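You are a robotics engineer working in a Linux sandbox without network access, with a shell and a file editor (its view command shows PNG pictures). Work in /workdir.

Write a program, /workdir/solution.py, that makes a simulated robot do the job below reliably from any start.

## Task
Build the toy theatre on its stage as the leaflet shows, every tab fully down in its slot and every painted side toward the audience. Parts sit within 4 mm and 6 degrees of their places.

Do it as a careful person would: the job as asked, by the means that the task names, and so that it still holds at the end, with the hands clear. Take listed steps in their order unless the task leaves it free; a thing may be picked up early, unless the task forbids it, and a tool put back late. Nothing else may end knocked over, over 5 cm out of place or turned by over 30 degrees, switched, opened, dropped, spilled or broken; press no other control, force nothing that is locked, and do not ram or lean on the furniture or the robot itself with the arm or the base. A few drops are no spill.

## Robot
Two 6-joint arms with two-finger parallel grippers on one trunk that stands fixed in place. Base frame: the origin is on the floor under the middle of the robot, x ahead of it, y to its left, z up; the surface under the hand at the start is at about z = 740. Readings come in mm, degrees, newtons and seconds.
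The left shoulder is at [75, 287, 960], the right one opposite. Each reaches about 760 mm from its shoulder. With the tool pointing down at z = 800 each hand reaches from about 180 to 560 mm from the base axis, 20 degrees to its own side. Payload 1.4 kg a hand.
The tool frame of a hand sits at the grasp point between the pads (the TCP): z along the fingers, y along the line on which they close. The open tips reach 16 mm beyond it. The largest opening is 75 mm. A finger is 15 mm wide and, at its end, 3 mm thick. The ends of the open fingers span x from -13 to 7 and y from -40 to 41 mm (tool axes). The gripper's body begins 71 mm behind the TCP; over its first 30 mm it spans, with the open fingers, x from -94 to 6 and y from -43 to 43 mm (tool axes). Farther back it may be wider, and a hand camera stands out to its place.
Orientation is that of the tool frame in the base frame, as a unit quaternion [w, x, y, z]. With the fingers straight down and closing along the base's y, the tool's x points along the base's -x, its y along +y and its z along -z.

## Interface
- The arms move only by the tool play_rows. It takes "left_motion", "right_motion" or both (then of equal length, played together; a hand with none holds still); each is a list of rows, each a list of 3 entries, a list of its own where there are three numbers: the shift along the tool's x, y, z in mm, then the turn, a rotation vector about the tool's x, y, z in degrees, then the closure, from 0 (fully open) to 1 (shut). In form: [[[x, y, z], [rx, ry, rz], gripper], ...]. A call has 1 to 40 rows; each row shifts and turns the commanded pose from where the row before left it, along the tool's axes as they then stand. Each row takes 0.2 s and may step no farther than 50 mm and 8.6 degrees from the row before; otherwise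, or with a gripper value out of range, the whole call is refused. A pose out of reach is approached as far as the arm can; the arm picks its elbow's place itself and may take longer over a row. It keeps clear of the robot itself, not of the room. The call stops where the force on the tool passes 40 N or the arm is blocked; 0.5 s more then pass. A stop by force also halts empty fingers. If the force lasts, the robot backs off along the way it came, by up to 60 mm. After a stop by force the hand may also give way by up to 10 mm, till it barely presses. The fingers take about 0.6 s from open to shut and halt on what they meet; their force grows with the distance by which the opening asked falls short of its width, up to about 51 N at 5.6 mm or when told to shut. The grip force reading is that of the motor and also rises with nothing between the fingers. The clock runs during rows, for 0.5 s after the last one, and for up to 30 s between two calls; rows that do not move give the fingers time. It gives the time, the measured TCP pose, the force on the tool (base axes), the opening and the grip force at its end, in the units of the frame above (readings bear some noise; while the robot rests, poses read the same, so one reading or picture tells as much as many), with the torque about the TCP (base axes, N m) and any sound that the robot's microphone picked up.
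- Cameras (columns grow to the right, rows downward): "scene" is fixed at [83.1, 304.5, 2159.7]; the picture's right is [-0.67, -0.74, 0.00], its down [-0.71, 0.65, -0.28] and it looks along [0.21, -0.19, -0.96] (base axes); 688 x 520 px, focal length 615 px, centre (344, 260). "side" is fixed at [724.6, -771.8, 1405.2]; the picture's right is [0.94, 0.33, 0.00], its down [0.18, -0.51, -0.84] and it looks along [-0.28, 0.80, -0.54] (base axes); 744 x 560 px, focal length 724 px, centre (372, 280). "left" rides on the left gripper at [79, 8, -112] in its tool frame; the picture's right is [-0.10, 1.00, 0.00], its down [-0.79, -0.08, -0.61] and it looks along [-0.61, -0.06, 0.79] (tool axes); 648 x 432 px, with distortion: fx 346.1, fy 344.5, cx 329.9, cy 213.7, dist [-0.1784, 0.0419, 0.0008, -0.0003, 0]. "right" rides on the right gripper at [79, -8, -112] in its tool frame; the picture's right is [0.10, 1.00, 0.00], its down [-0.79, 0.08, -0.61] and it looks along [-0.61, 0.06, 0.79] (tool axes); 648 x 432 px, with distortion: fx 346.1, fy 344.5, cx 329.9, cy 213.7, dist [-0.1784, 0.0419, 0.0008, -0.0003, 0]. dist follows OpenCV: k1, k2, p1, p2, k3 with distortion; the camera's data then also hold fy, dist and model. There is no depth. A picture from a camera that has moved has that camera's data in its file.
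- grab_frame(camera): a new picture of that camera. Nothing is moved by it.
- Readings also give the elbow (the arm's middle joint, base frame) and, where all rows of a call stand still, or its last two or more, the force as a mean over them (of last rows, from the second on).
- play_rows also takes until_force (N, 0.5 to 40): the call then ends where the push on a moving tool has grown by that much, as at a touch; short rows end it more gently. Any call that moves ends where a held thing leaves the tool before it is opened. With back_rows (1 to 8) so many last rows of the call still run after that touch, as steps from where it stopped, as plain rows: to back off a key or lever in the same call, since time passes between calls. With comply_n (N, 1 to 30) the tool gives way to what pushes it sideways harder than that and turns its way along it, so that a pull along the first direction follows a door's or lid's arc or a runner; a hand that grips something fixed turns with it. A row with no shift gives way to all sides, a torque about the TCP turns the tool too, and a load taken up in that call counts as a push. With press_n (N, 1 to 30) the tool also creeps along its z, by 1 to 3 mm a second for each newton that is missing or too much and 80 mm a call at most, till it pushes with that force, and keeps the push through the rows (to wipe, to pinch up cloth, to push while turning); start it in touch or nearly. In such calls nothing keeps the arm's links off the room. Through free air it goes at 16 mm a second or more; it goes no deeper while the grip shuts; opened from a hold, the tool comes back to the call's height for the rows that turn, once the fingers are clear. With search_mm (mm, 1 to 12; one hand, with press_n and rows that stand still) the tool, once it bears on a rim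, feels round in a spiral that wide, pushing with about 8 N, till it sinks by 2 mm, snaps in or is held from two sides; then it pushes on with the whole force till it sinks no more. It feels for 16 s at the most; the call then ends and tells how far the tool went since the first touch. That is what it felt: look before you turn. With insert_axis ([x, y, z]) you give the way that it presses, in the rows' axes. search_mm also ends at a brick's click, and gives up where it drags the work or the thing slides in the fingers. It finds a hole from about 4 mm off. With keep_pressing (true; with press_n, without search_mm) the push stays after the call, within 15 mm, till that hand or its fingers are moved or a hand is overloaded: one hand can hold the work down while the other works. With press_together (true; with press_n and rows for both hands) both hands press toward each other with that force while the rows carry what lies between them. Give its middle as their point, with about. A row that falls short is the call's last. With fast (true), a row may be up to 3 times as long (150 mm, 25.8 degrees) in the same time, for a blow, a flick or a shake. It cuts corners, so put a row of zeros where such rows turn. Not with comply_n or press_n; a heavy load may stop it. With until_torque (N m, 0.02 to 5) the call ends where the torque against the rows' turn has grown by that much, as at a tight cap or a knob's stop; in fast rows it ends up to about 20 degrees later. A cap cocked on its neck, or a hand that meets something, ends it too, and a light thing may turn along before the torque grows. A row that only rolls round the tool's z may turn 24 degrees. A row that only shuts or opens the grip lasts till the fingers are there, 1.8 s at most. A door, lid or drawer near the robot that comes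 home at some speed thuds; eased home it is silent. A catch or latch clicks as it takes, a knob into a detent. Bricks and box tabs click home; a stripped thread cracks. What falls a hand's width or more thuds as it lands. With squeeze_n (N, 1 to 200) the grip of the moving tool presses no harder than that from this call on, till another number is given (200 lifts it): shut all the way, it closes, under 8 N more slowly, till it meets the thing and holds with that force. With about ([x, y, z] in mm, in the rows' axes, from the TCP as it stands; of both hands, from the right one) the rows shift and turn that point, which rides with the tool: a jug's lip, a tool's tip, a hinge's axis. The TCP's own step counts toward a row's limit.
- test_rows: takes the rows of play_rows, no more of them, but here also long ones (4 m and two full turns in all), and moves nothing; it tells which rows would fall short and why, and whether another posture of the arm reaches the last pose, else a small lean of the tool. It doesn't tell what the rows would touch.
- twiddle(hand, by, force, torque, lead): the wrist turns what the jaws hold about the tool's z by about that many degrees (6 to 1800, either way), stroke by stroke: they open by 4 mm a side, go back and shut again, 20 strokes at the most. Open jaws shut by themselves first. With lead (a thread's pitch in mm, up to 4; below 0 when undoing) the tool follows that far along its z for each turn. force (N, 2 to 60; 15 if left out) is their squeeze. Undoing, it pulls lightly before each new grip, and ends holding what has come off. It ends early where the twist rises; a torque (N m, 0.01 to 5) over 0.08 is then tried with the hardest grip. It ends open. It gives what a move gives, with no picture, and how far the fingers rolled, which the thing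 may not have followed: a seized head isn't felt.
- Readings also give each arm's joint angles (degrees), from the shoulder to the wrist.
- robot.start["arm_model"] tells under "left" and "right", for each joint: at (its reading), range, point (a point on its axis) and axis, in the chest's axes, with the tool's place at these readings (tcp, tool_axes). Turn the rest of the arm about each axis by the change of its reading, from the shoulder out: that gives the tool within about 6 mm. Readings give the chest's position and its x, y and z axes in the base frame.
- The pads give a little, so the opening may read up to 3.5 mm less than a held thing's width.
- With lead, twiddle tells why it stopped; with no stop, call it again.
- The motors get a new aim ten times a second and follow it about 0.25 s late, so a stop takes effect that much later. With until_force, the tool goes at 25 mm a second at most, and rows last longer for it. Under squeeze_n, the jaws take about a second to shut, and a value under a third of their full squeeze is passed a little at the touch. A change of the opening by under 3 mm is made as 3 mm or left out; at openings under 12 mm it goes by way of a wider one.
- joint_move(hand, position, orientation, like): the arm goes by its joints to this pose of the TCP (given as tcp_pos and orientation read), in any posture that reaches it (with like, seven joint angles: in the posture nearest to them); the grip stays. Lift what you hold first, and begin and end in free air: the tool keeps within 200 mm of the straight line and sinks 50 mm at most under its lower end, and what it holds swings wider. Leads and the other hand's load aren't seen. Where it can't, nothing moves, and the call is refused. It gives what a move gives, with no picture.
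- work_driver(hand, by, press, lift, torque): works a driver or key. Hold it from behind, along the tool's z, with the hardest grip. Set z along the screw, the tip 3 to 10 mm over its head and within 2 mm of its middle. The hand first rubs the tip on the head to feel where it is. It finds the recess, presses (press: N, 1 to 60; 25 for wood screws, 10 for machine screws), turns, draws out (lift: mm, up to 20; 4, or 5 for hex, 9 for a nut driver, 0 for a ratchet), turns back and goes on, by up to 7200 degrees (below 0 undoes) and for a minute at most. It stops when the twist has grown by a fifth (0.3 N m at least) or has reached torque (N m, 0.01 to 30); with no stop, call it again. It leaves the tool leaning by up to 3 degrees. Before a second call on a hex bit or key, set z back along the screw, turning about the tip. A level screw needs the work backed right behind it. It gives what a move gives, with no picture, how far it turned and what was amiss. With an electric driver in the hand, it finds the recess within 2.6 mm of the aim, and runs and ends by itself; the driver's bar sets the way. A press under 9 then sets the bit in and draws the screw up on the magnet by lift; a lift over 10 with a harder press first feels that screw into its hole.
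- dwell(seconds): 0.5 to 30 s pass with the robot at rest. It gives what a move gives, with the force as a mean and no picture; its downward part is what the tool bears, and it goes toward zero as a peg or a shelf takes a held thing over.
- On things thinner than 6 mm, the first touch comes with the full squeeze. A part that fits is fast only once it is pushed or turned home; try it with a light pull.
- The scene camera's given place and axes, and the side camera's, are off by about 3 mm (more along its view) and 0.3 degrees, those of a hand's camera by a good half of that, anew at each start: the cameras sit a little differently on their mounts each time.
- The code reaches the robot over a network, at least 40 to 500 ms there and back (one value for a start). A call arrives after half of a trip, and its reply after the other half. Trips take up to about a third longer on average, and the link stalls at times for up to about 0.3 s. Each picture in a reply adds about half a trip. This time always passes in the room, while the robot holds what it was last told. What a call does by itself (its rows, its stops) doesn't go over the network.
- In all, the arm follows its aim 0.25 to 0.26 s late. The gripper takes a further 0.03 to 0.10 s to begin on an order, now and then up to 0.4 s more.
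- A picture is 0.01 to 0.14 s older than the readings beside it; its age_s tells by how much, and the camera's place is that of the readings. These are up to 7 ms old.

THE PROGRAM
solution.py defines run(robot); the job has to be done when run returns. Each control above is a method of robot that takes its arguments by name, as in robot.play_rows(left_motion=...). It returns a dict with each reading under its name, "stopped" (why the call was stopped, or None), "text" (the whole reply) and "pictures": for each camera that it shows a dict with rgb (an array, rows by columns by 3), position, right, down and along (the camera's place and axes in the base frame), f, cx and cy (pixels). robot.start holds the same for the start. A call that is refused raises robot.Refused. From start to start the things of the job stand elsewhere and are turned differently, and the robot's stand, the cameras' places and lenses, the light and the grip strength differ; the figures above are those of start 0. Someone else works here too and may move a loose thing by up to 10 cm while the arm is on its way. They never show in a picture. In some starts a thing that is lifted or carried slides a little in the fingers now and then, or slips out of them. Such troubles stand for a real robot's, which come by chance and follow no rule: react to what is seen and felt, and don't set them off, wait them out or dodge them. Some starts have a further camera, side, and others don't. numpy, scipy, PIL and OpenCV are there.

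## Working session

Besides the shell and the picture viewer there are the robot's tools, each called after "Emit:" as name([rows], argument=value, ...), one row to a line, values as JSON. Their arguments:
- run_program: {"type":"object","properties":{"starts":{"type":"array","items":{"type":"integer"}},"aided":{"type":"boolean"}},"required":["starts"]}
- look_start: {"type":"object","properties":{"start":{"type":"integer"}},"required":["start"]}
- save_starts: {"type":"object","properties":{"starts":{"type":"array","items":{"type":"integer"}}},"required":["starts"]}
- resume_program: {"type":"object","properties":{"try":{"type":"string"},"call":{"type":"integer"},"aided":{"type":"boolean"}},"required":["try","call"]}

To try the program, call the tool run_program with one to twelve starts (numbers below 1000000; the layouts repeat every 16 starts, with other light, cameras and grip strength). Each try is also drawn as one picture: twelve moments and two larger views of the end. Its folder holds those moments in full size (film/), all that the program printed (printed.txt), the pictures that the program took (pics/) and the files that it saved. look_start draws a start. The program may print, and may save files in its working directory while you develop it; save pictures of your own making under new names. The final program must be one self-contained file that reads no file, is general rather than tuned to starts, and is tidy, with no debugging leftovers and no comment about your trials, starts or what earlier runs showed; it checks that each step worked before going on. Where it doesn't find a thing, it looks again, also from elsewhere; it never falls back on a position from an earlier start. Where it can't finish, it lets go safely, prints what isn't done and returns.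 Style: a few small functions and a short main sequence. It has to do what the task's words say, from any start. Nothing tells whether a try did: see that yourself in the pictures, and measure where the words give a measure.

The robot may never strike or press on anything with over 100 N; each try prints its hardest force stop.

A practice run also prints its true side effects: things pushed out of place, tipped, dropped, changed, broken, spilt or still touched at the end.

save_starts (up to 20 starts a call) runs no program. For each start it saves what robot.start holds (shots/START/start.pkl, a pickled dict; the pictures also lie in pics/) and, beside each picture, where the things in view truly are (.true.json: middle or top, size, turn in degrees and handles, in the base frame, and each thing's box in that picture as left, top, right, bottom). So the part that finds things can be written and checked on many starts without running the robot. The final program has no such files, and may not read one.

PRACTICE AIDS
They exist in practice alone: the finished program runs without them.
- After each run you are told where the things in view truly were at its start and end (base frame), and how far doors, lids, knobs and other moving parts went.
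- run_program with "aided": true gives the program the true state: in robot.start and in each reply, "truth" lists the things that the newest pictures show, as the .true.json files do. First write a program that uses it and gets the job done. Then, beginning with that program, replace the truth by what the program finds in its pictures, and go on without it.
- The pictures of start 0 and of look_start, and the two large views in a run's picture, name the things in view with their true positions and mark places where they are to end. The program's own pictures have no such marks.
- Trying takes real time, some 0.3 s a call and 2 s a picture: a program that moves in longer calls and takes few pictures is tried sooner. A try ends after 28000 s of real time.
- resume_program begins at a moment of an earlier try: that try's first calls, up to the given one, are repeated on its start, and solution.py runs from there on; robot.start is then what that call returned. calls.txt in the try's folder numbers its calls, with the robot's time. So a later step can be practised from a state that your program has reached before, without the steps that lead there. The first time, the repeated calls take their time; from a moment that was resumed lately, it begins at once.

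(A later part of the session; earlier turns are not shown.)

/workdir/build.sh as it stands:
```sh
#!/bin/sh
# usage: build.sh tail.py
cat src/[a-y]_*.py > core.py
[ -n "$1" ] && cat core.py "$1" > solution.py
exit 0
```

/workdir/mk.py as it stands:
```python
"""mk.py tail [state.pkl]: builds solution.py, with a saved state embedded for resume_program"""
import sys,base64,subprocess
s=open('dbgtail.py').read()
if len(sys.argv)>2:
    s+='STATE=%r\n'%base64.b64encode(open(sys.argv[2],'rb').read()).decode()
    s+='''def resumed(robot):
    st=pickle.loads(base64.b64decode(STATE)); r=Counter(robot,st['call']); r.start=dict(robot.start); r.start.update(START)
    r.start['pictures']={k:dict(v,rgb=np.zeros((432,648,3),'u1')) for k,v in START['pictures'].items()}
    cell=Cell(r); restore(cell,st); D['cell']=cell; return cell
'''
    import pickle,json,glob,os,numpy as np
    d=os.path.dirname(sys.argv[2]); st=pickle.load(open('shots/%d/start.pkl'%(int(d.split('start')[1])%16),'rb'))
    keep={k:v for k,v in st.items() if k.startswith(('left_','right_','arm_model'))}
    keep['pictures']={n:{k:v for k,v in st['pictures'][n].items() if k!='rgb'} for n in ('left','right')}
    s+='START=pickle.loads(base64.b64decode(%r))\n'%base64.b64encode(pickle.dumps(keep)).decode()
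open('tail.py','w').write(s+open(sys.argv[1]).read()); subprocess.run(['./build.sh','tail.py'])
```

```bash
cd /workdir; cat src/i_work.py src/j_move.py src/k_main.py; cat fake.py t42.py t43.py
```

```text
# ---------------------------------------------------------------- taking and setting parts

IN_HAND, IN_SLOT = (1.5, 0.4, 1.5, 0.3, 1.5, 0.4), (1, 1, 1.5, 1, 1, 1)
HAND_SEARCHES = [pose_grid((6, 0, 6, 0, 4, 0), (1, 1, 1, 1, 1, 1)), pose_grid((18, 0, 18, 0, 24, 0), (1.5, 1, 1.5, 1, 1, 1))]
SLOT_SEARCHES = [pose_grid((1, 1, 0, 0, 4, 0), (0.5, 1, 1, 1, 0.25, 1)), raised(pose_grid((0, 3, 6, 20, 3, 0), (1, 1, 1, 1, 0.5, 1)), 6)]
NUDGES = [(0, 0), (0, 0), (1.2, 0), (-1.2, 0), (0, 1.2), (0, -1.2), (2.2, 0), (-2.2, 0)]


def approach(cell, part, stance):
    """Puts the open fingers on both sides of a part, after a look from just off it."""
    arm = stance.arm
    for _ in range(3):
        believed = part.pose
        cell.travel(arm, believed @ stance.exit, stance.opening)
        cell.locate(cell.view(arm), part.base)
        if norm(((part.pose - believed) @ stance.grip)[:3, 3]) < 9:
            arm.glide(raised(part.pose @ stance.grip, 12))
            return arm.settle(part.pose @ stance.grip)
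    raise Trouble("the hand does not come to lie over it")


def leave(stance):
    """Opens the fingers and slides them off a part."""
    stance.arm.grip(stance.opening)
    stance.arm.glide(stance.arm.pose @ inv(stance.grip) @ stance.exit, 6)


def pick(cell, part, stances):
    """Takes a part up, or over from the other hand."""
    arm, pinch, giver = stances[0].arm, stances[1].grip @ PINCH, part.parent
    approach(cell, part, stances[0])
    arm.grip(0)
    check_hold(arm, part)
    x, _, z, _, turn, _ = twist(inv(arm.pose @ PINCH) @ part.pose @ pinch)
    part.put(arm, PINCH @ pose((x, 0, z), (0, turn, 0)) @ inv(pinch), pinch)
    arm.stance = stances[1]
    if isinstance(giver, Arm):
        leave(giver.stance)
        cell.withdraw(giver)
    else:
        arm.glide(raised(arm.pose, TAB + 12), 4)
    check_hold(arm, part)


def check_hold(arm, part):
    if not 0.4 * part.thickness < arm.opening < part.thickness + 2:
        raise Trouble("it is not between the fingers")


def both_views(cell, arm, holder):
    """A picture from each hand; the first places the holder's board, and the board places the second."""
    own, other = cell.view(arm), cell.view(cell.arms[-arm.side])
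    views = [view for view, place in ((own, cell.locate), (other, cell.anchor)) if place(view, holder.base)]
    if holder.parent:
        find(views, holder, IN_SLOT, SLOT_SEARCHES, 12)
    return views


def watch(cell, arm, part, holder):
    """Measures a held part, which can only have slid in the plane of the pads, and the holder under it."""
    check_hold(arm, part)
    views = both_views(cell, arm, holder)
    x, _, z, _, turn, _ = twist(inv(PINCH) @ part.place @ part.pivot)
    part.place = PINCH @ pose((x, 0, z), (0, turn, 0)) @ inv(part.pivot)
    find(views, part, IN_HAND, HAND_SEARCHES, 12)


def tab_error(part, seat):
    """How far the ends of the part's tab lie beside where they belong, and how high the part is above its seat."""
    ends = np.array([(0, part.tab[1] / 2, -TAB), (0, -part.tab[1] / 2, -TAB)])
    off = apply(inv(seat) @ part.pose, ends) - ends
    return np.abs(off[:, :2]).max(), off[:, 2].max()


def insert(cell, arm, part, holder, slot):
    """Lines a held part up over its slot and lowers it; where it stays on the rim, tries again a little aside."""
    def seat():
        return holder.pose @ slot @ pose((*nudge, 0))

    def tool(height):
        return raised(seat(), part.depth + height) @ inv(part.place)

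    nudge = 0, 0
    cell.travel(arm, tool(22))
    take_post(cell, cell.arms[-arm.side], part, holder.base)
    arm.settle(tool(12))
    watch(cell, arm, part, holder)
    for nudge in NUDGES:
        for allowed in (0.8, 0.9, 1.0, 1.2):
            for _ in range(5):
                arm.settle(tool(4))
                if tab_error(part, seat())[0] < allowed - 0.1:
                    break
            watch(cell, arm, part, holder)
            miss, height = tab_error(part, seat())
            if miss < allowed:
                break
        arm.sink(height - part.depth + 8)
        if tab_error(part, seat())[1] < part.depth - 2.5:
            arm.sink(part.depth - 3)
        height = tab_error(part, seat())[1]
        if height < 3.2:
            return
        arm.glide(raised(arm.pose, part.depth + 10 - height), 4)
    raise Trouble("it does not go into its place")


def release(cell, arm, part, holder, slot):
    """Lets go of a part and measures how it sits."""
    part.put(holder, slot)
    leave(arm.stance)
    find(both_views(cell, arm, holder), part, IN_SLOT, SLOT_SEARCHES, 12)


def straighten(cell, arm, part, holder, slot):
    """Where a tall card leans in its slot, stands it upright between fingers that stop short of gripping it."""
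    for _ in range(2):
        if seated(cell.kit, part) and abs((inv(slot) @ part.place @ part.middle)[0, 3]) > 2.8:
            part.place = slot
            approach(cell, part, arm.stance)
            arm.grip(part.thickness + 2.5)
            release(cell, arm, part, holder, slot)


def seated(kit, part):
    holder, slot = kit.goal(part)
    off = np.abs(twist(inv(slot) @ part.place))
    return part.parent is holder and off[:3].max() < 3 and off[3:].max() < 4.5


def set_part(cell, part):
    for _ in range(5):
        if seated(cell.kit, part):
            return
        if not isinstance(part.parent, Arm) or part.seat is None:
            cost, part.seat, stances = next_move(cell, part)
            if cost == np.inf:
                raise Trouble("no grip reaches both its place and its goal")
            pick(cell, part, stances)
        arm = part.parent
        insert(cell, arm, part, *part.seat)
        release(cell, arm, part, *part.seat)
        straighten(cell, arm, part, *part.seat)
    raise Trouble("it does not sit fully down")


# ---------------------------------------------------------------- the beam

def lay_down(cell, arm, part, spot):
    cell.travel(arm, raised(spot, 25) @ inv(part.place))
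    arm.settle(raised(spot, 6) @ inv(part.place))
    arm.sink(12)
    check_hold(arm, part)
    cell.kit.lay_beam(spot)
    leave(arm.stance)


def park_beam(cell, beam):
    """Lays the beam across the middle of a rack, rather not with its pattern turned away."""
    least, best = np.inf, None
    for (side, rack), turn in itertools.product(cell.kit.racks.items(), (0, 180)):
        spot = cell.kit.lying(rack.place @ pose((0, 12 * side, 0), (0, 0, turn)))
        if cell.gap(dots(beam, raised(spot, 20)), beam) > 10:
            cost, stances = best_grip(cell, beam, beam.pose, spot)
            if cost - 10 * spot[0, 0] < least:
                least, best = cost - 10 * spot[0, 0], (stances, spot)
    if best is None:
        raise Trouble("the beam cannot be laid on a rack")
    pick(cell, beam, best[0])
    lay_down(cell, beam.parent, beam, best[1])


def offer_beam(cell, beam):
    """Takes up the beam that isn't upright, off its middle, and holds it out with its top toward the other hand."""
    holder, slot = cell.kit.goal(beam)
    holds = [hold @ pose((0, y, 0)) for hold in beam.holds[::3] for y in (70, -70)]
    least, best = np.inf, None
    for (side, giver), tilt, turn, x in itertools.product(cell.arms.items(), (45, 80), (90, -90), (340, 400)):
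        meeting = pose((x, 0, 1030)) @ turn_x(-side * tilt) @ turn_z(turn) @ pose(turn=twist(beam.pose)[3:]) @ inv(beam.middle)
        if meeting[2, 2] > -0.3 and side * meeting[1, 2] < -0.5:
            cost, stances = best_grip(cell, beam, beam.pose, meeting, holds, [giver])
            cost += best_grip(cell, beam, meeting, holder.pose @ slot, arms=[cell.arms[-side]])[0]
            if cost < least:
                least, best = cost, (stances, meeting)
    if best is None:
        raise Trouble("the beam cannot be passed from hand to hand")
    pick(cell, beam, best[0])
    cell.travel(beam.parent, best[1] @ inv(beam.place))


def set_beam(cell, beam):
    if beam.parent is None:
        overview(cell)
        inspect_beam(cell)
        beam.seat = None
        if beam.place[2, 2] < 0.5:
            offer_beam(cell, beam)
        elif next_move(cell, beam)[0] == np.inf:
            park_beam(cell, beam)
    set_part(cell, beam)


# ---------------------------------------------------------------- bringing far boards within reach

NEAR = {"stage": 432, "left rack": 398, "right rack": 420}   # x of a board's middle at which all its slots are in reach


def pull_near(cell, handle, *needed):
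    """Where needed parts are out of reach, pulls a board nearer, with a finger behind a part that stands in it."""
    thing, beam = handle.parent, cell.kit.beam
    if thing.place[0, 3] < NEAR[thing.name] + 8 or all(next_move(cell, part)[0] < 26 for part in needed):
        return
    for _ in range(4):
        overview(cell)
        distance = thing.place[0, 3] - NEAR[thing.name]
        if distance < 8:
            return
        pulled, points = pose((-distance, 0, 0)), dots(beam, beam.place)
        swept = min(thing.distance(points + (x, 0, 0, 0)) for x in np.linspace(0, distance, 12))
        if swept < 6 and points[:, 2].min() < MAT_TOP + 8:
            park_beam(cell, beam)
        cost, stances = best_grip(cell, handle, handle.pose, pulled @ handle.pose, [pose((0, -handle.place[1, 3], 16))])
        if cost == np.inf:
            break
        approach(cell, handle, stances[0])
        stances[0].arm.shove(handle.pose @ stances[0].grip, -distance - (stances[0].opening - CARD) / 2)
        thing.place = pulled @ thing.place
        leave(stances[1])
    raise Trouble(f"the {thing.name} does not come within reach")


def push_back(cell, thing):
    """Pushes a board back toward where it stood, with shut fingertips on its front, beside its middle to steer it."""
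    def tool():
        aside = 4 * twist(inv(thing.first) @ thing.place)[5]
        front = thing.place @ pose((thing.low[0] - 12, np.clip(aside, -40, 40), -7))
        return front @ turn_y(-pitch) @ turn_z(roll) @ DOWN @ pose((1, 0, -16))

    def fits(T):
        q = arm.solve(T, 8)
        return q is not None and cell.gap(arm_spheres(q, arm.side, 0), None) > 4

    arm = cell.arms[1 if thing.place[1, 3] > 0 else -1]
    for _ in range(5):
        distance = min(thing.first[0, 3] - thing.place[0, 3], 50)
        if distance < 18:
            return
        for pitch, roll in itertools.product((20, 10, 30, 0, 40), (90, -90)):
            if fits(tool()) and fits(raised(tool(), 30)) and arm.solve(pose((distance + 12, 0, 0)) @ tool()) is not None:
                break
        else:
            break
        cell.travel(arm, raised(tool(), 30), 0)
        cell.locate(cell.view(arm), thing)
        arm.settle(tool())
        arm.shove(tool(), distance + 9)
        thing.place = pose((distance, 0, 0)) @ thing.place
        arm.glide(pose((-10, 0, 30)) @ arm.pose)
        cell.locate(cell.view(arm), thing)
    raise Trouble(f"the {thing.name} is not back in its place")


# ---------------------------------------------------------------- the job

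STEPS = [(pull_near, "crest", "left curtain", "right curtain"), (pull_near, "wave", "backdrop"), (set_part, "bridge"),
         (set_part, "gondola"), (set_part, "wave"), (pull_near, "wave", "backdrop"), (set_part, "harlequin"),
         (set_part, "lady"), (set_part, "clown"), (set_part, "doctor"), (set_part, "pink house"),
         (set_part, "orange house"), (set_part, "backdrop"), (set_part, "left curtain"), (set_part, "right curtain"),
         (set_part, "left column"), (set_part, "right column"), (set_beam, "beam"), (set_part, "crest")]


def attempt(cell, step, *things):
    """Does a step; after trouble, takes the free hands away, finds the kit again and tries anew."""
    for _ in range(2):
        try:
            return step(cell, *things)
        except Trouble as trouble:
            print(f"Trying again: {trouble}.")
            overview(cell)
    step(cell, *things)


def run(robot):
    cell = Cell(robot)
    survey(cell)
    for step, *names in STEPS:
        attempt(cell, step, *[cell.kit.parts[name] for name in names])
    for thing in cell.kit.boards:
        attempt(cell, push_back, thing)
    overview(cell)
"""offline stand-in for the robot: perfect arms, no pictures"""
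from dbg import *
import core
LAY=[(485,40),(388,21),(490,-4),(392,112),(388,46),(446,-85),(429,57),(480,154),(484,132),(439,-2),(523,52),(439,112),(529,111),(431,18),(386,22),(377,71)]
BEAMS={5:(-218,118,1),7:(-215,160,1),12:(-172,82,0),4:(-180,-32,0),13:(-152,0,0)}
class R: pass
def make(li,xy=None):
    r=R(); r.start=pickle.load(open(f'shots/{li}/start.pkl','rb')); cell=Cell(r); kit=cell.kit
    kit.lay_out(pose((*(xy or LAY[li]),771)))
    x,y,roll=BEAMS.get(li,(-152,0,0)); kit.beam.place=turn_z(180)@turn_y(90) if roll else pose(); kit.lay_beam(kit.lying(kit.stage.place@pose((x,y,0))))
    for a in cell.arms.values(): a.motors=joints(home(a.side),a.side)[0]; a.adjust(a.offsets,a.eye); a.command=a.reading; a.opening=a.asked=20
    return cell
def play(self,commands,**o):
    self.rows=getattr(self,'rows',0)+len(commands); self.motors=commands[-1]; self.opening=self.asked; self.adjust(self.offsets,self.eye)
def grip(self,o): self.asked=self.opening=o
def gname(G):
    z=G[:3,2]; return 'pinch(%.0f,%.0f) z=(%.2f,%.2f,%.2f) cam(%.1f,%.1f)'%(*apply(G,(-1,0,5))[1:],*z,*G[:2,0])
def fake():
    Arm.play=play; core.FRICTION[:]=0; Arm.grip=grip; core.check_hold=lambda *a:None
    Cell.view=lambda s,a=None:None; Cell.locate=lambda *a:None; Cell.anchor=lambda *a:None; core.find=lambda *a:None
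    core.spot_beam=lambda *a:None; core.beam_evidence=lambda v,T:1; Cell.locate=lambda *a:True
if __name__=='__main__':
  import sys,traceback
  fake(); Q=[0]; V='-v' in sys.argv
  for li in map(int,[a for a in sys.argv[1:] if a[0]!='-']):
    cell=make(li); print('layout',li,LAY[li],end='\n' if V else ' '); kit=cell.kit
    o=core.next_move
    def np_(cell,part):
        t=time.time(); r=o(cell,part); c,(h,s),st=r
        if st is None: return r
        arm,G=st[0].arm,st[0].grip
        if Q[0]: pass
        elif V: print('  %-14s'%part.name,arm.name,'->',h.name,s[:2,3],'cost %.1f'%c,gname(G),'open',[x.opening for x in st],'%.1fs'%(time.time()-t),end=' ')
        else: print('%s:%s%.0f'%(part.name[:4] if ' ' not in part.name else part.name[0]+part.name.split()[1][:3],arm.name[0].upper(),c),end=' ')
        return r
    core.next_move=np_
    for f,n,*more in [(lambda c,p:inspect_beam(c),'beam')]+STEPS+[(push_back,b) for b in kit.boards]:
        t=time.time(); r0=[getattr(a,'rows',0) for a in cell.arms.values()]; p=kit.parts.get(n,n)
        try:
            b=p.parent; x0=b and b.place[0,3]; b0=kit.beam.place; Q[0]=f is pull_near; f(cell,p,*[kit.parts[m] for m in more])
            if f is pull_near and x0!=b.place[0,3]: print('[pull %s %.0f%s]'%(b.name,x0-b.place[0,3],' parked' if norm(b0-kit.beam.place)>5 else ''),end=' ')
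        except Trouble as e:
            print('\n   !!',f.__name__,p.name,'TROUBLE',e,[fr.name for fr in traceback.extract_tb(e.__traceback__)][1:],end=' ')
            if f in(set_part,set_beam): p.put(*kit.goal(p))
            for a in cell.arms.values(): a.motors=joints(home(a.side),a.side)[0]; a.adjust(a.offsets,a.eye)
        if V: print('| %.1fs rows'%(time.time()-t),[getattr(a,'rows',0)-x for a,x in zip(cell.arms.values(),r0)])
    core.next_move=o; print(flush=True)
from fake import *
import traceback,sys
fake()
_pick=core.pick
def pick_(cell,part,st): print('      pick',st[0].arm.name,gname(st[0].grip),'at',(part.pose@part.middle)[:3,3],'cost %.1f %.1f'%(st[0].cost,st[1].cost),st[0].opening,st[1].opening); _pick(cell,part,st)
core.pick=pick_
for li,xy,roll,yaw in eval(sys.argv[1]):
    cell=make(li,xy); kit=cell.kit; beam=kit.beam
    for p in kit.parts.values():
        if p.name not in('beam','crest'): p.put(*p.goal)
    mid=beam.place@beam.middle; beam.place=turn_z(yaw)@turn_y(roll); kit.lay_beam(kit.lying(pose(mid[:3,3])))
    t=time.time(); print(li,xy,roll,yaw,'top',beam.place[:3,2],'pattern',-beam.place[:3,0])
    try: core.set_beam(cell,beam); print('   ok %.1fs'%(time.time()-t),[a.rows for a in cell.arms.values()])
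    except Trouble as e: print('   !!',e,[fr.name for fr in traceback.extract_tb(e.__traceback__)][1:])
from fake import *
fake()
def setup(li,roll,yaw):
    cell=make(li); kit=cell.kit; beam=kit.beam
    for p in kit.parts.values():
        if p.name not in('beam','crest'): p.put(*p.goal)
    mid=beam.place@beam.middle; beam.place=turn_z(yaw)@turn_y(roll); kit.lay_beam(kit.lying(pose(mid[:3,3]))); return cell,beam
o=core.best_grip
def bg(cell,part,a,b,*r,**k):
    x=o(cell,part,a,b,*r,**k); print('  ',a[:3,3],b[:3,3],b[:3,0],b[:3,2],x[0],x[1] and (x[1][0].arm.name,joints(a@x[1][0].grip,x[1][0].arm.side)[0],joints(b@x[1][1].grip,x[1][0].arm.side)[0])); return x
core.best_grip=bg
for a in ((13,-90,0),(13,0,180)):
    cell,beam=setup(*a)
    try: core.set_beam(cell,beam)
    except Trouble as e: print(e)
arm=beam.parent; spot=cell.kit.lying(cell.kit.racks[1].place@pose((0,12,0),(0,0,180))); print(arm.pose[:3,3],arm.q)
for turn in (0,180):
  spot=pose((406,312,766),(0,0,turn)); T=raised(spot,25)@inv(beam.place); print(turn,arm.solve(T))
T=raised(pose((406,312,766)),25)@inv(beam.place)
up,down=cell.lift(arm,arm.pose,22),cell.lift(arm,T,22); print([round(cell.clearance(arm,q,22)) for q in up],[round(cell.clearance(arm,q,22)) for q in down])
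w=cell.waypoints(arm,up[0],down[0]); print(len(w),[round(cell.clearance(arm,q,22)) for q in w])
print([round(cell.clearance(arm,q,22)) for q in stretch(up[-1],down[-1])])
```

```bash
cd /workdir; cat tail0.py; echo ------; cat dbgtail.py; echo -----; cat ld.py zoom.py dbg.py; cat layouts.txt | head -40; ls runs
```

```text
------

# ================= DEBUG
import pickle, time, traceback, base64, sys
np.set_printoptions(precision=1,suppress=True,linewidth=200)
_print=print; LOG=[]
def print(*a,**k):
    with open('log.txt','a') as f: _print(*a,file=f)
    t=' '.join(map(str,a))
    if t.lstrip().startswith(('!','done','Traceback','Not ')): LOG.append(t.strip()[-400:] if t.startswith('Trace') else t.strip()[:130])
class Counter:
    def __init__(s,r,n0=0): s._r=r; s.n=n0; s.start=r.start; s.Refused=r.Refused; s.t=0; s.pics=0; s.last=None
    def __getattr__(s,k):
        f=getattr(s._r,k)
        def g(**kw):
            r=f(**kw); s.n+=1; s.t=r.get('time',s.t); s.pics+=k=='grab_frame'; s.last=r
            if r.get('stopped'): print('   !stopped c%d'%s.n,k,r['stopped'][:120])
            for key in r:
                if 'out of reach' in key or 'sound' in key or 'heard' in key: print('   ! c%d'%s.n,key[:80],str(r[key])[:80])
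            return r
        return g
def _overlay(view,bodies,scale=1.0,gain=1.3):
    im=cv2.resize(np.clip(view.image*gain,0,255).astype('u1'),None,fx=scale,fy=scale,interpolation=cv2.INTER_CUBIC)[...,::-1].copy()
    for b in bodies:
        s=view.edges(b)
        if not len(s): continue
        T=inv(view.pose)@b.pose; m,n,ok=view.measure(T,s,2); p=view.project(apply(T,s[:,:3])); e=np.abs(((p-m)*n).sum(1))
        for (u,v),o,ee in zip(p,ok,e):
            cv2.circle(im,(int(((u+.5)*scale-.5)*16),int(((v+.5)*scale-.5)*16)),10,(0,255,0) if o and ee<.8 else (0,0,255) if o else (255,0,255),-1,cv2.LINE_AA,4)
    return im
T0=time.time(); D={'cell':None,'k':0,'pic':0}
ARMKEYS=('offsets','trim','way','eye','command','asked','motors','opening','aim','landings')
def state(cell):
    kit=cell.kit; idx=lambda p: None if p is None else ('arm',p.side) if isinstance(p,Arm) else ('thing',kit.things.index(p))
    return dict(call=cell.robot.n,things=[(idx(t.parent),t.place,t.first,t.pivot) for t in kit.things],scene_error=cell.scene_error,
        arms={s:{k:getattr(a,k) for k in ARMKEYS} for s,a in cell.arms.items()})
def restore(cell,st):
    kit=cell.kit; kit.lay_out(st['things'][0][2]); cell.scene_error=st['scene_error']
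    for t,(par,place,first,pivot) in zip(kit.things,st['things']):
        t.put(None if par is None else cell.arms[par[1]] if par[0]=='arm' else kit.things[par[1]],place,pivot); t.first=first
    for s,a in cell.arms.items():
        for k,v in st['arms'][s].items(): setattr(a,k,v)
        a.adjust(a.offsets,a.eye)
def save(tag):
    cell=D['cell']; pickle.dump(state(cell),open('st_%03d_%s.pkl'%(cell.robot.n,tag.replace(' ','_')),'wb'))
def wrap(name,after=None,before=None,cls=None):
    if not cls and name not in globals(): return
    f=getattr(cls,name) if cls else globals()[name]
    def g(*a,**k):
        if before: before(*a)
        r=f(*a,**k)
        if after: after(r,*a)
        return r
    g.__name__=name
    setattr(cls,name,g) if cls else globals().__setitem__(name,g)
    for i,s in enumerate(STEPS):
        if s[0] is f: STEPS[i]=(g,*s[1:])
_view=Cell.view
def view_(self,arm=None):
    D['cell']=self; v=_view(self,arm); D['pic']+=1; v.n=D['pic']
    pickle.dump((state(self),arm.name if arm else 'scene',v.pose),open('view_%03d.pkl'%v.n,'wb')); return v
Cell.view=view_
_find=find
def find(views,body,*a):
    p0=body.place; board=body in D['cell'].kit.boards
    try:
        fit=_find(views,body,*a)
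        if board: print('       loc v%d %s n%d %.2f at%s'%(views[-1].n,body.name,fit.count,fit.share,twist(inv(body.first)@body.place)))
        else: print('     fit v%d %s n%d %.2f d%s mv%s'%(views[-1].n,body.name[:8],fit.count,fit.share,np.round(fit.doubt[:3],2).tolist(),twist(inv(p0)@body.place)))
        return fit
    except Trouble:
        print('   !find failed v%d'%views[-1].n,body.name); raise
def stamp(): r=D['cell'].robot; return 't%.0f c%d p%d r%.0f'%(r.t,r.n,r.pics,time.time()-T0)
def gname(G): return 'pinch(%.0f,%.0f) z=(%.2f,%.2f,%.2f)'%(*apply(G,(-1,0,5))[1:],*G[:3,2])
wrap('set_part',before=lambda cell,part: (save(part.name),print('== %s %s'%(part.name,stamp()))))
wrap('pull_near',before=lambda cell,part,*a: (save('pull '+part.name),print('== pull %s %s'%(part.parent.name,stamp()))))
wrap('push_back',before=lambda cell,b: (save('push '+b.name),print('== push %s %s'%(b.name,stamp()))))
wrap('pick',before=lambda cell,part,st: print('   pick %s %s %s cost %.1f %s open %d'%(part.name,stamp(),st[0].arm.name,st[0].cost,gname(st[0].grip),st[0].opening)))
wrap('set_beam',before=lambda cell,part: save('setbeam'))
wrap('insert',before=lambda cell,arm,part,holder,slot: print('   insert',stamp(),holder.name,slot[:3,3]))
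wrap('tab_error',after=lambda r,part,seat: print('       tab %.2f h %.1f'%r,twist(inv(seat)@part.pose@pose((0,0,-TAB)))))
wrap('release',after=lambda r,cell,arm,part,holder,slot: print('   released',part.name,seated(cell.kit,part),twist(inv(slot)@part.place)))
wrap('grip',cls=Arm,after=lambda r,a,o: print('       grip',o,a.opening))
wrap('shove',cls=Arm,after=lambda r,a,T,d: print('       shove %.0f'%d,stamp(),(a.pose-T)[:3,3]))
wrap('sighting',after=lambda r,cell,arm,thing: r is None and print('   no sighting',arm.name,thing.name,D['pic']))
wrap('calibrate',after=lambda r,cell: (save('cal'),print('cal',stamp(),twist(cell.kit.stage.place),[a.offsets for a in cell.arms.values()])))
wrap('inspect_beam',after=lambda r,cell: print('beam',stamp(),twist(inv(cell.kit.stage.first)@cell.kit.beam.place)))
wrap('spot_beam',after=lambda r,kit,view: print('       spot',twist(inv(kit.stage.first)@kit.beam.place)))
_init=Trouble.__init__
def init_(self,*a): _init(self,*a); print('   !TROUBLE',*a,D['cell'] and stamp(),[f.name for f in traceback.extract_stack()[:-1] if len(f.name)>1][-5:])
Trouble.__init__=init_
_run=run
def run(robot):
    try: main(robot); print('done',stamp()); save('end')
    except Exception: print(traceback.format_exc())
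    _print('\n'.join(LOG[:4]+LOG[4:][-4:]))
def main(robot): _run(Counter(robot))
-----
from dbg import *
import glob,json,os,re,core
src=open('dbgtail.py').read(); exec(src[src.index('def restore'):src.index('def save')])
class R: pass
def rundir(k): return glob.glob("runs/%03d_*"%k if isinstance(k,int) else "runs/%03d_start%d"%k)[0]
def picture(f):
    pic=json.load(open(f[:-4]+'.json')); pic['rgb']=cv2.imread(f)[...,::-1].copy()
    for a,b in (('f','focal_px'),('f','fx')):
        if a not in pic and b in pic: pic[a]=pic[b]
    return pic
def blank(k):
    r=R(); r.start=pickle.load(open('shots/%d/start.pkl'%(int(rundir(k).split('start')[1])%16),'rb')); return Cell(r)
def load(k,n):
    d=rundir(k); cell=blank(k)
    st,name,P=pickle.load(open(d+'/view_%03d.pkl'%n,'rb'))
    restore(cell,st)
    files=[f for f in sorted(glob.glob(d+'/pics/*.png'),key=lambda f:int(os.path.basename(f).split('_')[0])) if not os.path.basename(f).startswith('000')]
    files=files[len(files)-len(glob.glob(d+'/view_*.pkl')):]
    f=files[n-1]; assert name in f,(f,name)
    return cell,View(picture(f),P,cell.kit.things,np.vstack([a.spheres() for a in cell.arms.values()]))
from ld import *
import sys
def zoom(v,part,half=45,scale=5,extra=[],at=(0,0,15)):
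    c=v.project(apply(inv(v.pose)@part.pose,at)); c=np.clip(c,half,v.size-half-1).astype(int)
    return overlay(v,[part]+extra,scale,(c[0]-half,c[1]-half,c[0]+half,c[1]+half))
def pair(k,n,name,base='stage'):
    cell,other=load(k,n); _,own=load(k,n-1); own.things=cell.kit.things; part=cell.kit.parts[name]; st=[b for b in cell.kit.boards if b.name==base][0]
    cell.locate(own,st); cell.anchor(other,st); return cell,own,other,part
import numpy as np, cv2, pickle, time
from core import *
np.set_printoptions(precision=2,suppress=True,linewidth=200)
def overlay(view,bodies,scale=1.5,crop=None,gain=1.4):
    im=cv2.resize(np.clip(view.image*gain,0,255).astype('u1'),None,fx=scale,fy=scale,interpolation=cv2.INTER_CUBIC)[...,::-1].copy()
    for b in bodies:
        s=view.edges(b)
        if not len(s): continue
        T=inv(view.pose)@b.pose; m,n,ok=view.measure(T,s,2); p=view.project(apply(T,s[:,:3])); e=np.abs(((p-m)*n).sum(1))
        for (u,v),o,ee in zip(p,ok,e):
            cv2.circle(im,(int(((u+.5)*scale-.5)*16),int(((v+.5)*scale-.5)*16)),14,(0,255,0) if o and ee<.8 else (0,0,255) if o else (255,0,255),-1,cv2.LINE_AA,4)
    if crop is not None: im=im[int(crop[1]*scale):int(crop[3]*scale),int(crop[0]*scale):int(crop[2]*scale)]
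    return im
def sheet(ims,n):
    H=max(a.shape[0] for a in ims);W=max(a.shape[1] for a in ims); ims=[np.pad(a,((0,H-a.shape[0]),(0,W-a.shape[1]),(0,0))) for a in ims]
    ims+= [ims[0]*0]*(-len(ims)%n)
    return np.vstack([np.hstack(ims[i:i+n]) for i in range(0,len(ims),n)])
def plane(view,o,a,b,na,nb):
    A,B=np.meshgrid(np.arange(na),np.arange(nb)); P=np.array(o,float)+A[...,None]*np.array(a,float)+B[...,None]*np.array(b,float)
    return np.clip(cv2.remap(view.image,view.project(apply(inv(view.pose),P)).astype('f4'),None,cv2.INTER_CUBIC),0,255).astype('u1')[...,::-1].copy()
== 0 [485.0, 40.0, 760.0] -90.0 [270.0, 200.0, 22.0] ['scene', 'right', 'left', 'side'] [258.8, 87.3, 1012.6] [263.3, -460.3, 969.2] [-0.0, -0.1, 959.8]
    black doctor figure    [ -80. -255.   32.] [29.0, 3.0, 76.0] 0 1 
    black gondola          [-80. 230.  21.] [101.0, 3.0, 54.0] 0 0 
    blue backdrop          [ 87. 282.  69.] [216.0, 3.0, 150.0] 0 2 
    cream bridge           [-25. 332.  35.] [100.0, 3.0, 82.0] 0 0 
    gold mask crest        [-135. -282.   24.] [71.0, 3.0, 60.0] 0 0 
    left red curtain       [  85. -212.   62.] [45.0, 3.0, 136.0] 0 1 
    orange house           [ 30. 212.  62.] [60.0, 3.0, 137.0] 0 0 
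    pink house             [ 30. 302.  62.] [59.0, 3.0, 137.0] 0 0 
    pink lady figure       [ -80. -366.   31.] [29.0, 3.0, 75.0] 0 1 
    red harlequin figure   [ -80. -310.   31.] [30.0, 3.0, 74.0] 0 0 
    right red curtain      [  85. -292.   62.] [46.0, 3.0, 136.0] 0 1 
    striped column         [  30. -374.   69.] [21.0, 21.0, 150.0] 0 0 
    striped column         [  30. -327.   69.] [21.0, 21.0, 150.0] 0 0 
    teal wave strip        [-135.  324.   11.] [114.0, 3.0, 34.0] 0 0 
    white clown figure     [ -80. -198.   34.] [29.0, 3.0, 81.0] 0 1 
== 1 [388.0, 21.0, 760.0] -91.0 [270.0, 200.0, 22.0] ['scene', 'right', 'left', 'side'] [316.1, 103.5, 972.2] [314.9, -114.1, 971.0] [-0.2, -0.1, 959.8]
    black doctor figure    [ -83. -253.   32.] [29.0, 3.0, 76.0] 0 1 
    black gondola          [-78. 231.  21.] [101.0, 3.0, 54.0] 0 0 
    blue backdrop          [ 89. 282.  69.] [216.0, 3.0, 150.0] 0 2 
    cream bridge           [-23. 333.  35.] [100.0, 3.0, 82.0] 0 0 
    gold mask crest        [-138. -280.   24.] [71.0, 3.0, 60.0] 0 0 
    left red curtain       [  83. -213.   62.] [45.0, 3.0, 136.0] 0 1 
    orange house           [ 31. 212.  62.] [60.0, 3.0, 137.0] 0 0 
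    pink house             [ 32. 302.  62.] [59.0, 3.0, 137.0] 0 0 
    pink lady figure       [ -84. -366.   31.] [29.0, 3.0, 75.0] 0 1 
    red harlequin figure   [ -83. -309.   31.] [30.0, 3.0, 74.0] 0 0 
    right red curtain      [  82. -293.   62.] [46.0, 3.0, 136.0] 0 1 
    striped column         [  27. -375.   69.] [21.0, 21.0, 150.0] 0 0 
    striped column         [  27. -328.   69.] [21.0, 21.0, 150.0] 0 0 
    teal wave strip        [-133.  325.   11.] [114.0, 3.0, 34.0] 0 0 
    white clown figure     [ -83. -197.   34.] [29.0, 3.0, 81.0] 0 1 
== 2 [490.0, -4.0, 760.0] -90.0 [270.0, 200.0, 22.0] ['scene', 'right', 'left', 'side'] [276.0, 445.4, 1019.3] [336.6, -205.8, 970.8] [-0.2, -0.0, 959.9]
    black doctor figure    [ -80. -255.   32.] [29.0, 3.0, 76.0] 0 1 
    black gondola          [-79. 229.  21.] [101.0, 3.0, 54.0] 0 0 
    blue backdrop          [ 87. 282.  69.] [216.0, 3.0, 150.0] 0 2 
    cream bridge           [-24. 332.  35.] [100.0, 3.0, 82.0] 0 0 
    gold mask crest        [-135. -282.   24.] [71.0, 3.0, 60.0] 0 0 
    left red curtain       [  85. -212.   62.] [45.0, 3.0, 136.0] 0 1 
    orange house           [ 31. 212.  62.] [60.0, 3.0, 137.0] 0 0 
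002_start1
003_start0
004_start13
005_start13
006_start13
007_start13
008_start13
009_start13
010_start13
011_start13
012_start13
013_start13
014_start13
015_start13
016_start13
017_start13
018_start0
018_start13
019_start0
020_start13
```

```bash
cd /workdir; python3 mk.py tail0.py; python3 -c "import solution" && echo ok
```

```text
ok
```

Emit:
run_program(starts=[21,23,20,26])

```text
start 21: the program ran to its end; ended at 1586 s after 618 calls; force stops 0; side effects: none; picture: runs/021_start21/film.png
truly, at the start (base frame, mm): toy stage middle [446.0, -85.0, 760.0], turned -90.0 degrees; cream bridge middle [421.0, 247.0, 795.0], turned -90.0 degrees; black gondola middle [366.0, 145.0, 781.0], turned -90.0 degrees; teal wave strip middle [311.0, 239.0, 771.0], turned -90.0 degrees; red harlequin figure middle [365.0, -395.0, 791.0], turned -90.0 degrees; pink lady figure middle [365.0, -451.0, 791.0], turned -90.0 degrees; white clown figure middle [366.0, -283.0, 794.0], turned -90.0 degrees; black doctor figure middle [365.0, -339.0, 792.0], turned -90.0 degrees; orange house middle [476.0, 127.0, 822.0], turned -90.0 degrees; pink house middle [476.0, 217.0, 822.0], turned -90.0 degrees; blue backdrop middle [533.0, 197.0, 829.0], turned -90.0 degrees; left red curtain middle [531.0, -297.0, 822.0], turned -90.0 degrees; right red curtain middle [530.0, -376.0, 822.0], turned -90.0 degrees; gold mask crest middle [310.0, -366.0, 784.0], turned -90.0 degrees; striped column middle [475.0, -412.0, 829.0], turned -90.0 degrees; striped column middle [475.0, -459.0, 829.0], turned -90.0 degrees
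truly, at the end (base frame, mm): toy stage middle [446.0, -85.0, 760.0], turned -90.0 degrees; cream bridge middle [504.0, -85.0, 800.0], turned -90.0 degrees; black gondola middle [476.0, -85.0, 786.0], turned -90.0 degrees; teal wave strip middle [448.0, -85.0, 776.0], turned -90.0 degrees; red harlequin figure middle [420.0, -31.0, 796.0], turned -90.0 degrees; pink lady figure middle [420.0, -67.0, 796.0], turned -90.0 degrees; white clown figure middle [420.0, -103.0, 799.0], turned -90.0 degrees; black doctor figure middle [420.0, -140.0, 797.0], turned -90.0 degrees; orange house middle [504.0, -1.0, 827.0], turned -90.0 degrees; pink house middle [504.0, -169.0, 827.0], turned -90.0 degrees; blue backdrop middle [536.0, -85.0, 834.0], turned -90.0 degrees; left red curtain middle [392.0, 8.0, 827.0], turned -90.0 degrees; right red curtain middle [392.0, -176.0, 827.0], turned -90.0 degrees; gold mask crest middle [310.0, -367.0, 784.0], turned -90.0 degrees; striped column middle [364.0, 32.0, 834.0], turned -90.0 degrees; striped column middle [364.0, -201.0, 834.0], turned -90.0 degrees
!TROUBLE the beam cannot be passed from hand to hand t1524 c604 p186 r1719 ['main', 'run', 'attempt', 'set_beam', 'offer_beam']
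!TROUBLE the beam cannot be passed from hand to hand t1555 c611 p189 r1739 ['main', 'run', 'attempt', 'set_beam', 'offer_beam']
!TROUBLE the beam cannot be passed from hand to hand t1585 c618 p192 r1760 ['main', 'run', 'attempt', 'set_beam', 'offer_beam']
, line 1403, in attempt
    step(cell, *things)
    ~~~~^^^^^^^^^^^^^^^
  File "solution.py", line 1463, in g
    r=f(*a,**k)
  File "solution.py", line 1320, in set_beam
    offer_beam(cell, beam)
    ~~~~~~~~~~^^^^^^^^^^^^
  File "solution.py", line 1309, in offer_beam
    raise Trouble("the beam cannot be passed from hand to hand")
<run_path>.Trouble: the beam cannot be passed from hand to hand

start 23: the program ran to its end; ended at 164 s after 44 calls; force stops 0; side effects: none; picture: runs/021_start23/film.png
truly, at the start (base frame, mm): toy stage middle [480.0, 154.0, 760.0], turned -90.0 degrees; cream bridge middle [453.0, 486.0, 795.0], turned -90.0 degrees; black gondola middle [399.0, 383.0, 781.0], turned -90.0 degrees; teal wave strip middle [343.0, 477.0, 771.0], turned -90.0 degrees; red harlequin figure middle [402.0, -157.0, 791.0], turned -90.0 degrees; pink lady figure middle [403.0, -213.0, 791.0], turned -90.0 degrees; white clown figure middle [402.0, -45.0, 794.0], turned -90.0 degrees; black doctor figure middle [402.0, -101.0, 792.0], turned -90.0 degrees; orange house middle [509.0, 366.0, 822.0], turned -90.0 degrees; pink house middle [508.0, 456.0, 822.0], turned -90.0 degrees; blue backdrop middle [565.0, 436.0, 829.0], turned -90.0 degrees; left red curtain middle [567.0, -58.0, 822.0], turned -90.0 degrees; right red curtain middle [567.0, -138.0, 822.0], turned -90.0 degrees; gold mask crest middle [347.0, -129.0, 784.0], turned -90.0 degrees; striped column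 middle [512.0, -173.0, 829.0], turned -90.0 degrees; striped column middle [513.0, -220.0, 829.0], turned -90.0 degrees
truly, at the end (base frame, mm): toy stage middle [480.0, 154.0, 760.0], turned -90.0 degrees; cream bridge middle [453.0, 486.0, 795.0], turned -90.0 degrees; black gondola middle [399.0, 383.0, 781.0], turned -90.0 degrees; teal wave strip middle [343.0, 477.0, 771.0], turned -90.0 degrees; red harlequin figure middle [402.0, -157.0, 791.0], turned -90.0 degrees; pink lady figure middle [403.0, -213.0, 791.0], turned -90.0 degrees; white clown figure middle [402.0, -45.0, 794.0], turned -90.0 degrees; black doctor figure middle [402.0, -101.0, 792.0], turned -90.0 degrees; orange house middle [509.0, 366.0, 822.0], turned -90.0 degrees; pink house middle [508.0, 456.0, 822.0], turned -90.0 degrees; blue backdrop middle [565.0, 436.0, 829.0], turned -90.0 degrees; left red curtain middle [567.0, -58.0, 822.0], turned -90.0 degrees; right red curtain middle [567.0, -138.0, 822.0], turned -90.0 degrees; gold mask crest middle [347.0, -129.0, 784.0], turned -90.0 degrees; striped column middle [512.0, -173.0, 829.0], turned -90.0 degrees; striped column middle [513.0, -220.0, 829.0], turned -90.0 degrees
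!TROUBLE neither the beam's slot nor its pattern is seen t164 c44 p17 r153 ['run', 'main', 'run', 'survey', 'inspect_beam']
  File "solution.py", line 1408, in run
    survey(cell)
    ~~~~~~^^^^^^
  File "solution.py", line 986, in survey
    inspect_beam(cell)
    ~~~~~~~~~~~~^^^^^^
  File "solution.py", line 1463, in g
    r=f(*a,**k)
  File "solution.py", line 978, in inspect_beam
    raise Trouble("neither the beam's slot nor its pattern is seen")
<run_path>.Trouble: neither the beam's slot nor its pattern is seen

start 20: the program ran to its end; ended at 140 s after 40 calls; force stops 0; side effects: none; picture: runs/021_start20/film.png
truly, at the start (base frame, mm): toy stage middle [388.0, 46.0, 760.0], turned -91.0 degrees; cream bridge middle [371.0, 379.0, 795.0], turned -91.0 degrees; black gondola middle [313.0, 277.0, 781.0], turned -91.0 degrees; teal wave strip middle [260.0, 373.0, 771.0], turned -91.0 degrees; red harlequin figure middle [300.0, -262.0, 791.0], turned -91.0 degrees; pink lady figure middle [299.0, -318.0, 791.0], turned -91.0 degrees; white clown figure middle [303.0, -150.0, 794.0], turned -91.0 degrees; black doctor figure middle [301.0, -207.0, 792.0], turned -91.0 degrees; orange house middle [423.0, 257.0, 822.0], turned -91.0 degrees; pink house middle [425.0, 347.0, 822.0], turned -91.0 degrees; blue backdrop middle [481.0, 326.0, 829.0], turned -91.0 degrees; left red curtain middle [467.0, -168.0, 822.0], turned -91.0 degrees; right red curtain middle [466.0, -248.0, 822.0], turned -91.0 degrees; gold mask crest middle [246.0, -233.0, 784.0], turned -91.0 degrees; striped column middle [410.0, -282.0, 829.0], turned -91.0 degrees; striped column middle [409.0, -329.0, 829.0], turned -91.0 degrees
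truly, at the end (base frame, mm): toy stage middle [388.0, 46.0, 760.0], turned -91.0 degrees; cream bridge middle [371.0, 379.0, 795.0], turned -91.0 degrees; black gondola middle [313.0, 277.0, 781.0], turned -91.0 degrees; teal wave strip middle [260.0, 373.0, 771.0], turned -91.0 degrees; red harlequin figure middle [300.0, -262.0, 791.0], turned -91.0 degrees; pink lady figure middle [299.0, -318.0, 791.0], turned -91.0 degrees; white clown figure middle [303.0, -150.0, 794.0], turned -91.0 degrees; black doctor figure middle [301.0, -207.0, 792.0], turned -91.0 degrees; orange house middle [423.0, 257.0, 822.0], turned -91.0 degrees; pink house middle [425.0, 347.0, 822.0], turned -91.0 degrees; blue backdrop middle [481.0, 326.0, 829.0], turned -91.0 degrees; left red curtain middle [467.0, -168.0, 822.0], turned -91.0 degrees; right red curtain middle [466.0, -248.0, 822.0], turned -91.0 degrees; gold mask crest middle [246.0, -233.0, 784.0], turned -91.0 degrees; striped column middle [410.0, -282.0, 829.0], turned -91.0 degrees; striped column middle [409.0, -329.0, 829.0], turned -91.0 degrees
!TROUBLE the beam is not seen where it should be t140 c40 p16 r137 ['survey', 'inspect_beam', 'locate', 'find', 'find']
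!find failed v16 beam
beam
    cell.locate(view, beam)
    ~~~~~~~~~~~^^^^^^^^^^^^
  File "solution.py", line 733, in locate
    return find([view], thing, spread, BOARD_SEARCHES, 30)
  File "solution.py", line 1479, in find
    fit=_find(views,body,*a)
  File "solution.py", line 485, in find
    raise Trouble(f"the {body.name} is not seen where it should be")
<run_path>.Trouble: the beam is not seen where it should be

start 26: the program ran to its end; ended at 1032 s after 514 calls; force stops 0; side effects: th waves is still touched; picture: runs/021_start26/film.png
truly, at the start (base frame, mm): toy stage middle [523.0, 52.0, 760.0], turned -90.0 degrees; cream bridge middle [496.0, 384.0, 795.0], turned -90.0 degrees; black gondola middle [441.0, 281.0, 781.0], turned -90.0 degrees; teal wave strip middle [386.0, 374.0, 771.0], turned -90.0 degrees; red harlequin figure middle [446.0, -259.0, 791.0], turned -90.0 degrees; pink lady figure middle [446.0, -315.0, 791.0], turned -90.0 degrees; white clown figure middle [445.0, -147.0, 794.0], turned -90.0 degrees; black doctor figure middle [446.0, -204.0, 792.0], turned -90.0 degrees; orange house middle [552.0, 264.0, 822.0], turned -90.0 degrees; pink house middle [551.0, 354.0, 822.0], turned -90.0 degrees; blue backdrop middle [608.0, 335.0, 829.0], turned -90.0 degrees; left red curtain middle [610.0, -159.0, 822.0], turned -90.0 degrees; right red curtain middle [611.0, -239.0, 822.0], turned -90.0 degrees; gold mask crest middle [391.0, -231.0, 784.0], turned -90.0 degrees; striped column middle [556.0, -275.0, 829.0], turned -90.0 degrees; striped column middle [557.0, -322.0, 829.0], turned -90.0 degrees
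truly, at the end (base frame, mm): toy stage middle [524.0, 51.0, 760.0], turned -90.0 degrees; cream bridge middle [582.0, 52.0, 800.0], turned -89.0 degrees; black gondola middle [553.0, 51.0, 786.0], turned -90.0 degrees; teal wave strip middle [522.0, 54.0, 793.0], turned -89.0 degrees; red harlequin figure middle [372.0, -259.0, 791.0], turned -90.0 degrees; pink lady figure middle [372.0, -315.0, 791.0], turned -90.0 degrees; white clown figure middle [372.0, -148.0, 794.0], turned -90.0 degrees; black doctor figure middle [372.0, -204.0, 792.0], turned -90.0 degrees; orange house middle [462.0, 263.0, 822.0], turned -90.0 degrees; pink house middle [462.0, 353.0, 822.0], turned -90.0 degrees; blue backdrop middle [517.0, 333.0, 829.0], turned -90.0 degrees; left red curtain middle [540.0, -161.0, 822.0], turned -90.0 degrees; right red curtain middle [540.0, -241.0, 822.0], turned -90.0 degrees; gold mask crest middle [316.0, -230.0, 784.0], turned -90.0 degrees; striped column middle [482.0, -276.0, 829.0], turned -89.0 degrees; striped column middle [482.0, -323.0, 829.0], turned -90.0 degrees
!TROUBLE it does not go into its place t548 c253 p56 r698 ['main', 'run', 'attempt', 'set_part', 'insert']
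!TROUBLE it does not go into its place t779 c373 p94 r1022 ['main', 'run', 'attempt', 'set_part', 'insert']
!TROUBLE it does not go into its place t898 c440 p117 r1183 ['main', 'run', 'attempt', 'set_part', 'insert']
!TROUBLE it does not go into its place t1032 c514 p142 r1347 ['main', 'run', 'attempt', 'set_part', 'insert']
    ~~~~^^^^^^^^^^^^^^^
  File "solution.py", line 1463, in g
    r=f(*a,**k)
  File "solution.py", line 1264, in set_part
    insert(cell, arm, part, *part.seat)
    ~~~~~~^^^^^^^^^^^^^^^^^^^^^^^^^^^^^
  File "solution.py", line 1463, in g
    r=f(*a,**k)
  File "solution.py", line 1228, in insert
    raise Trouble("it does not go into its place")
<run_path>.Trouble: it does not go into its place
```

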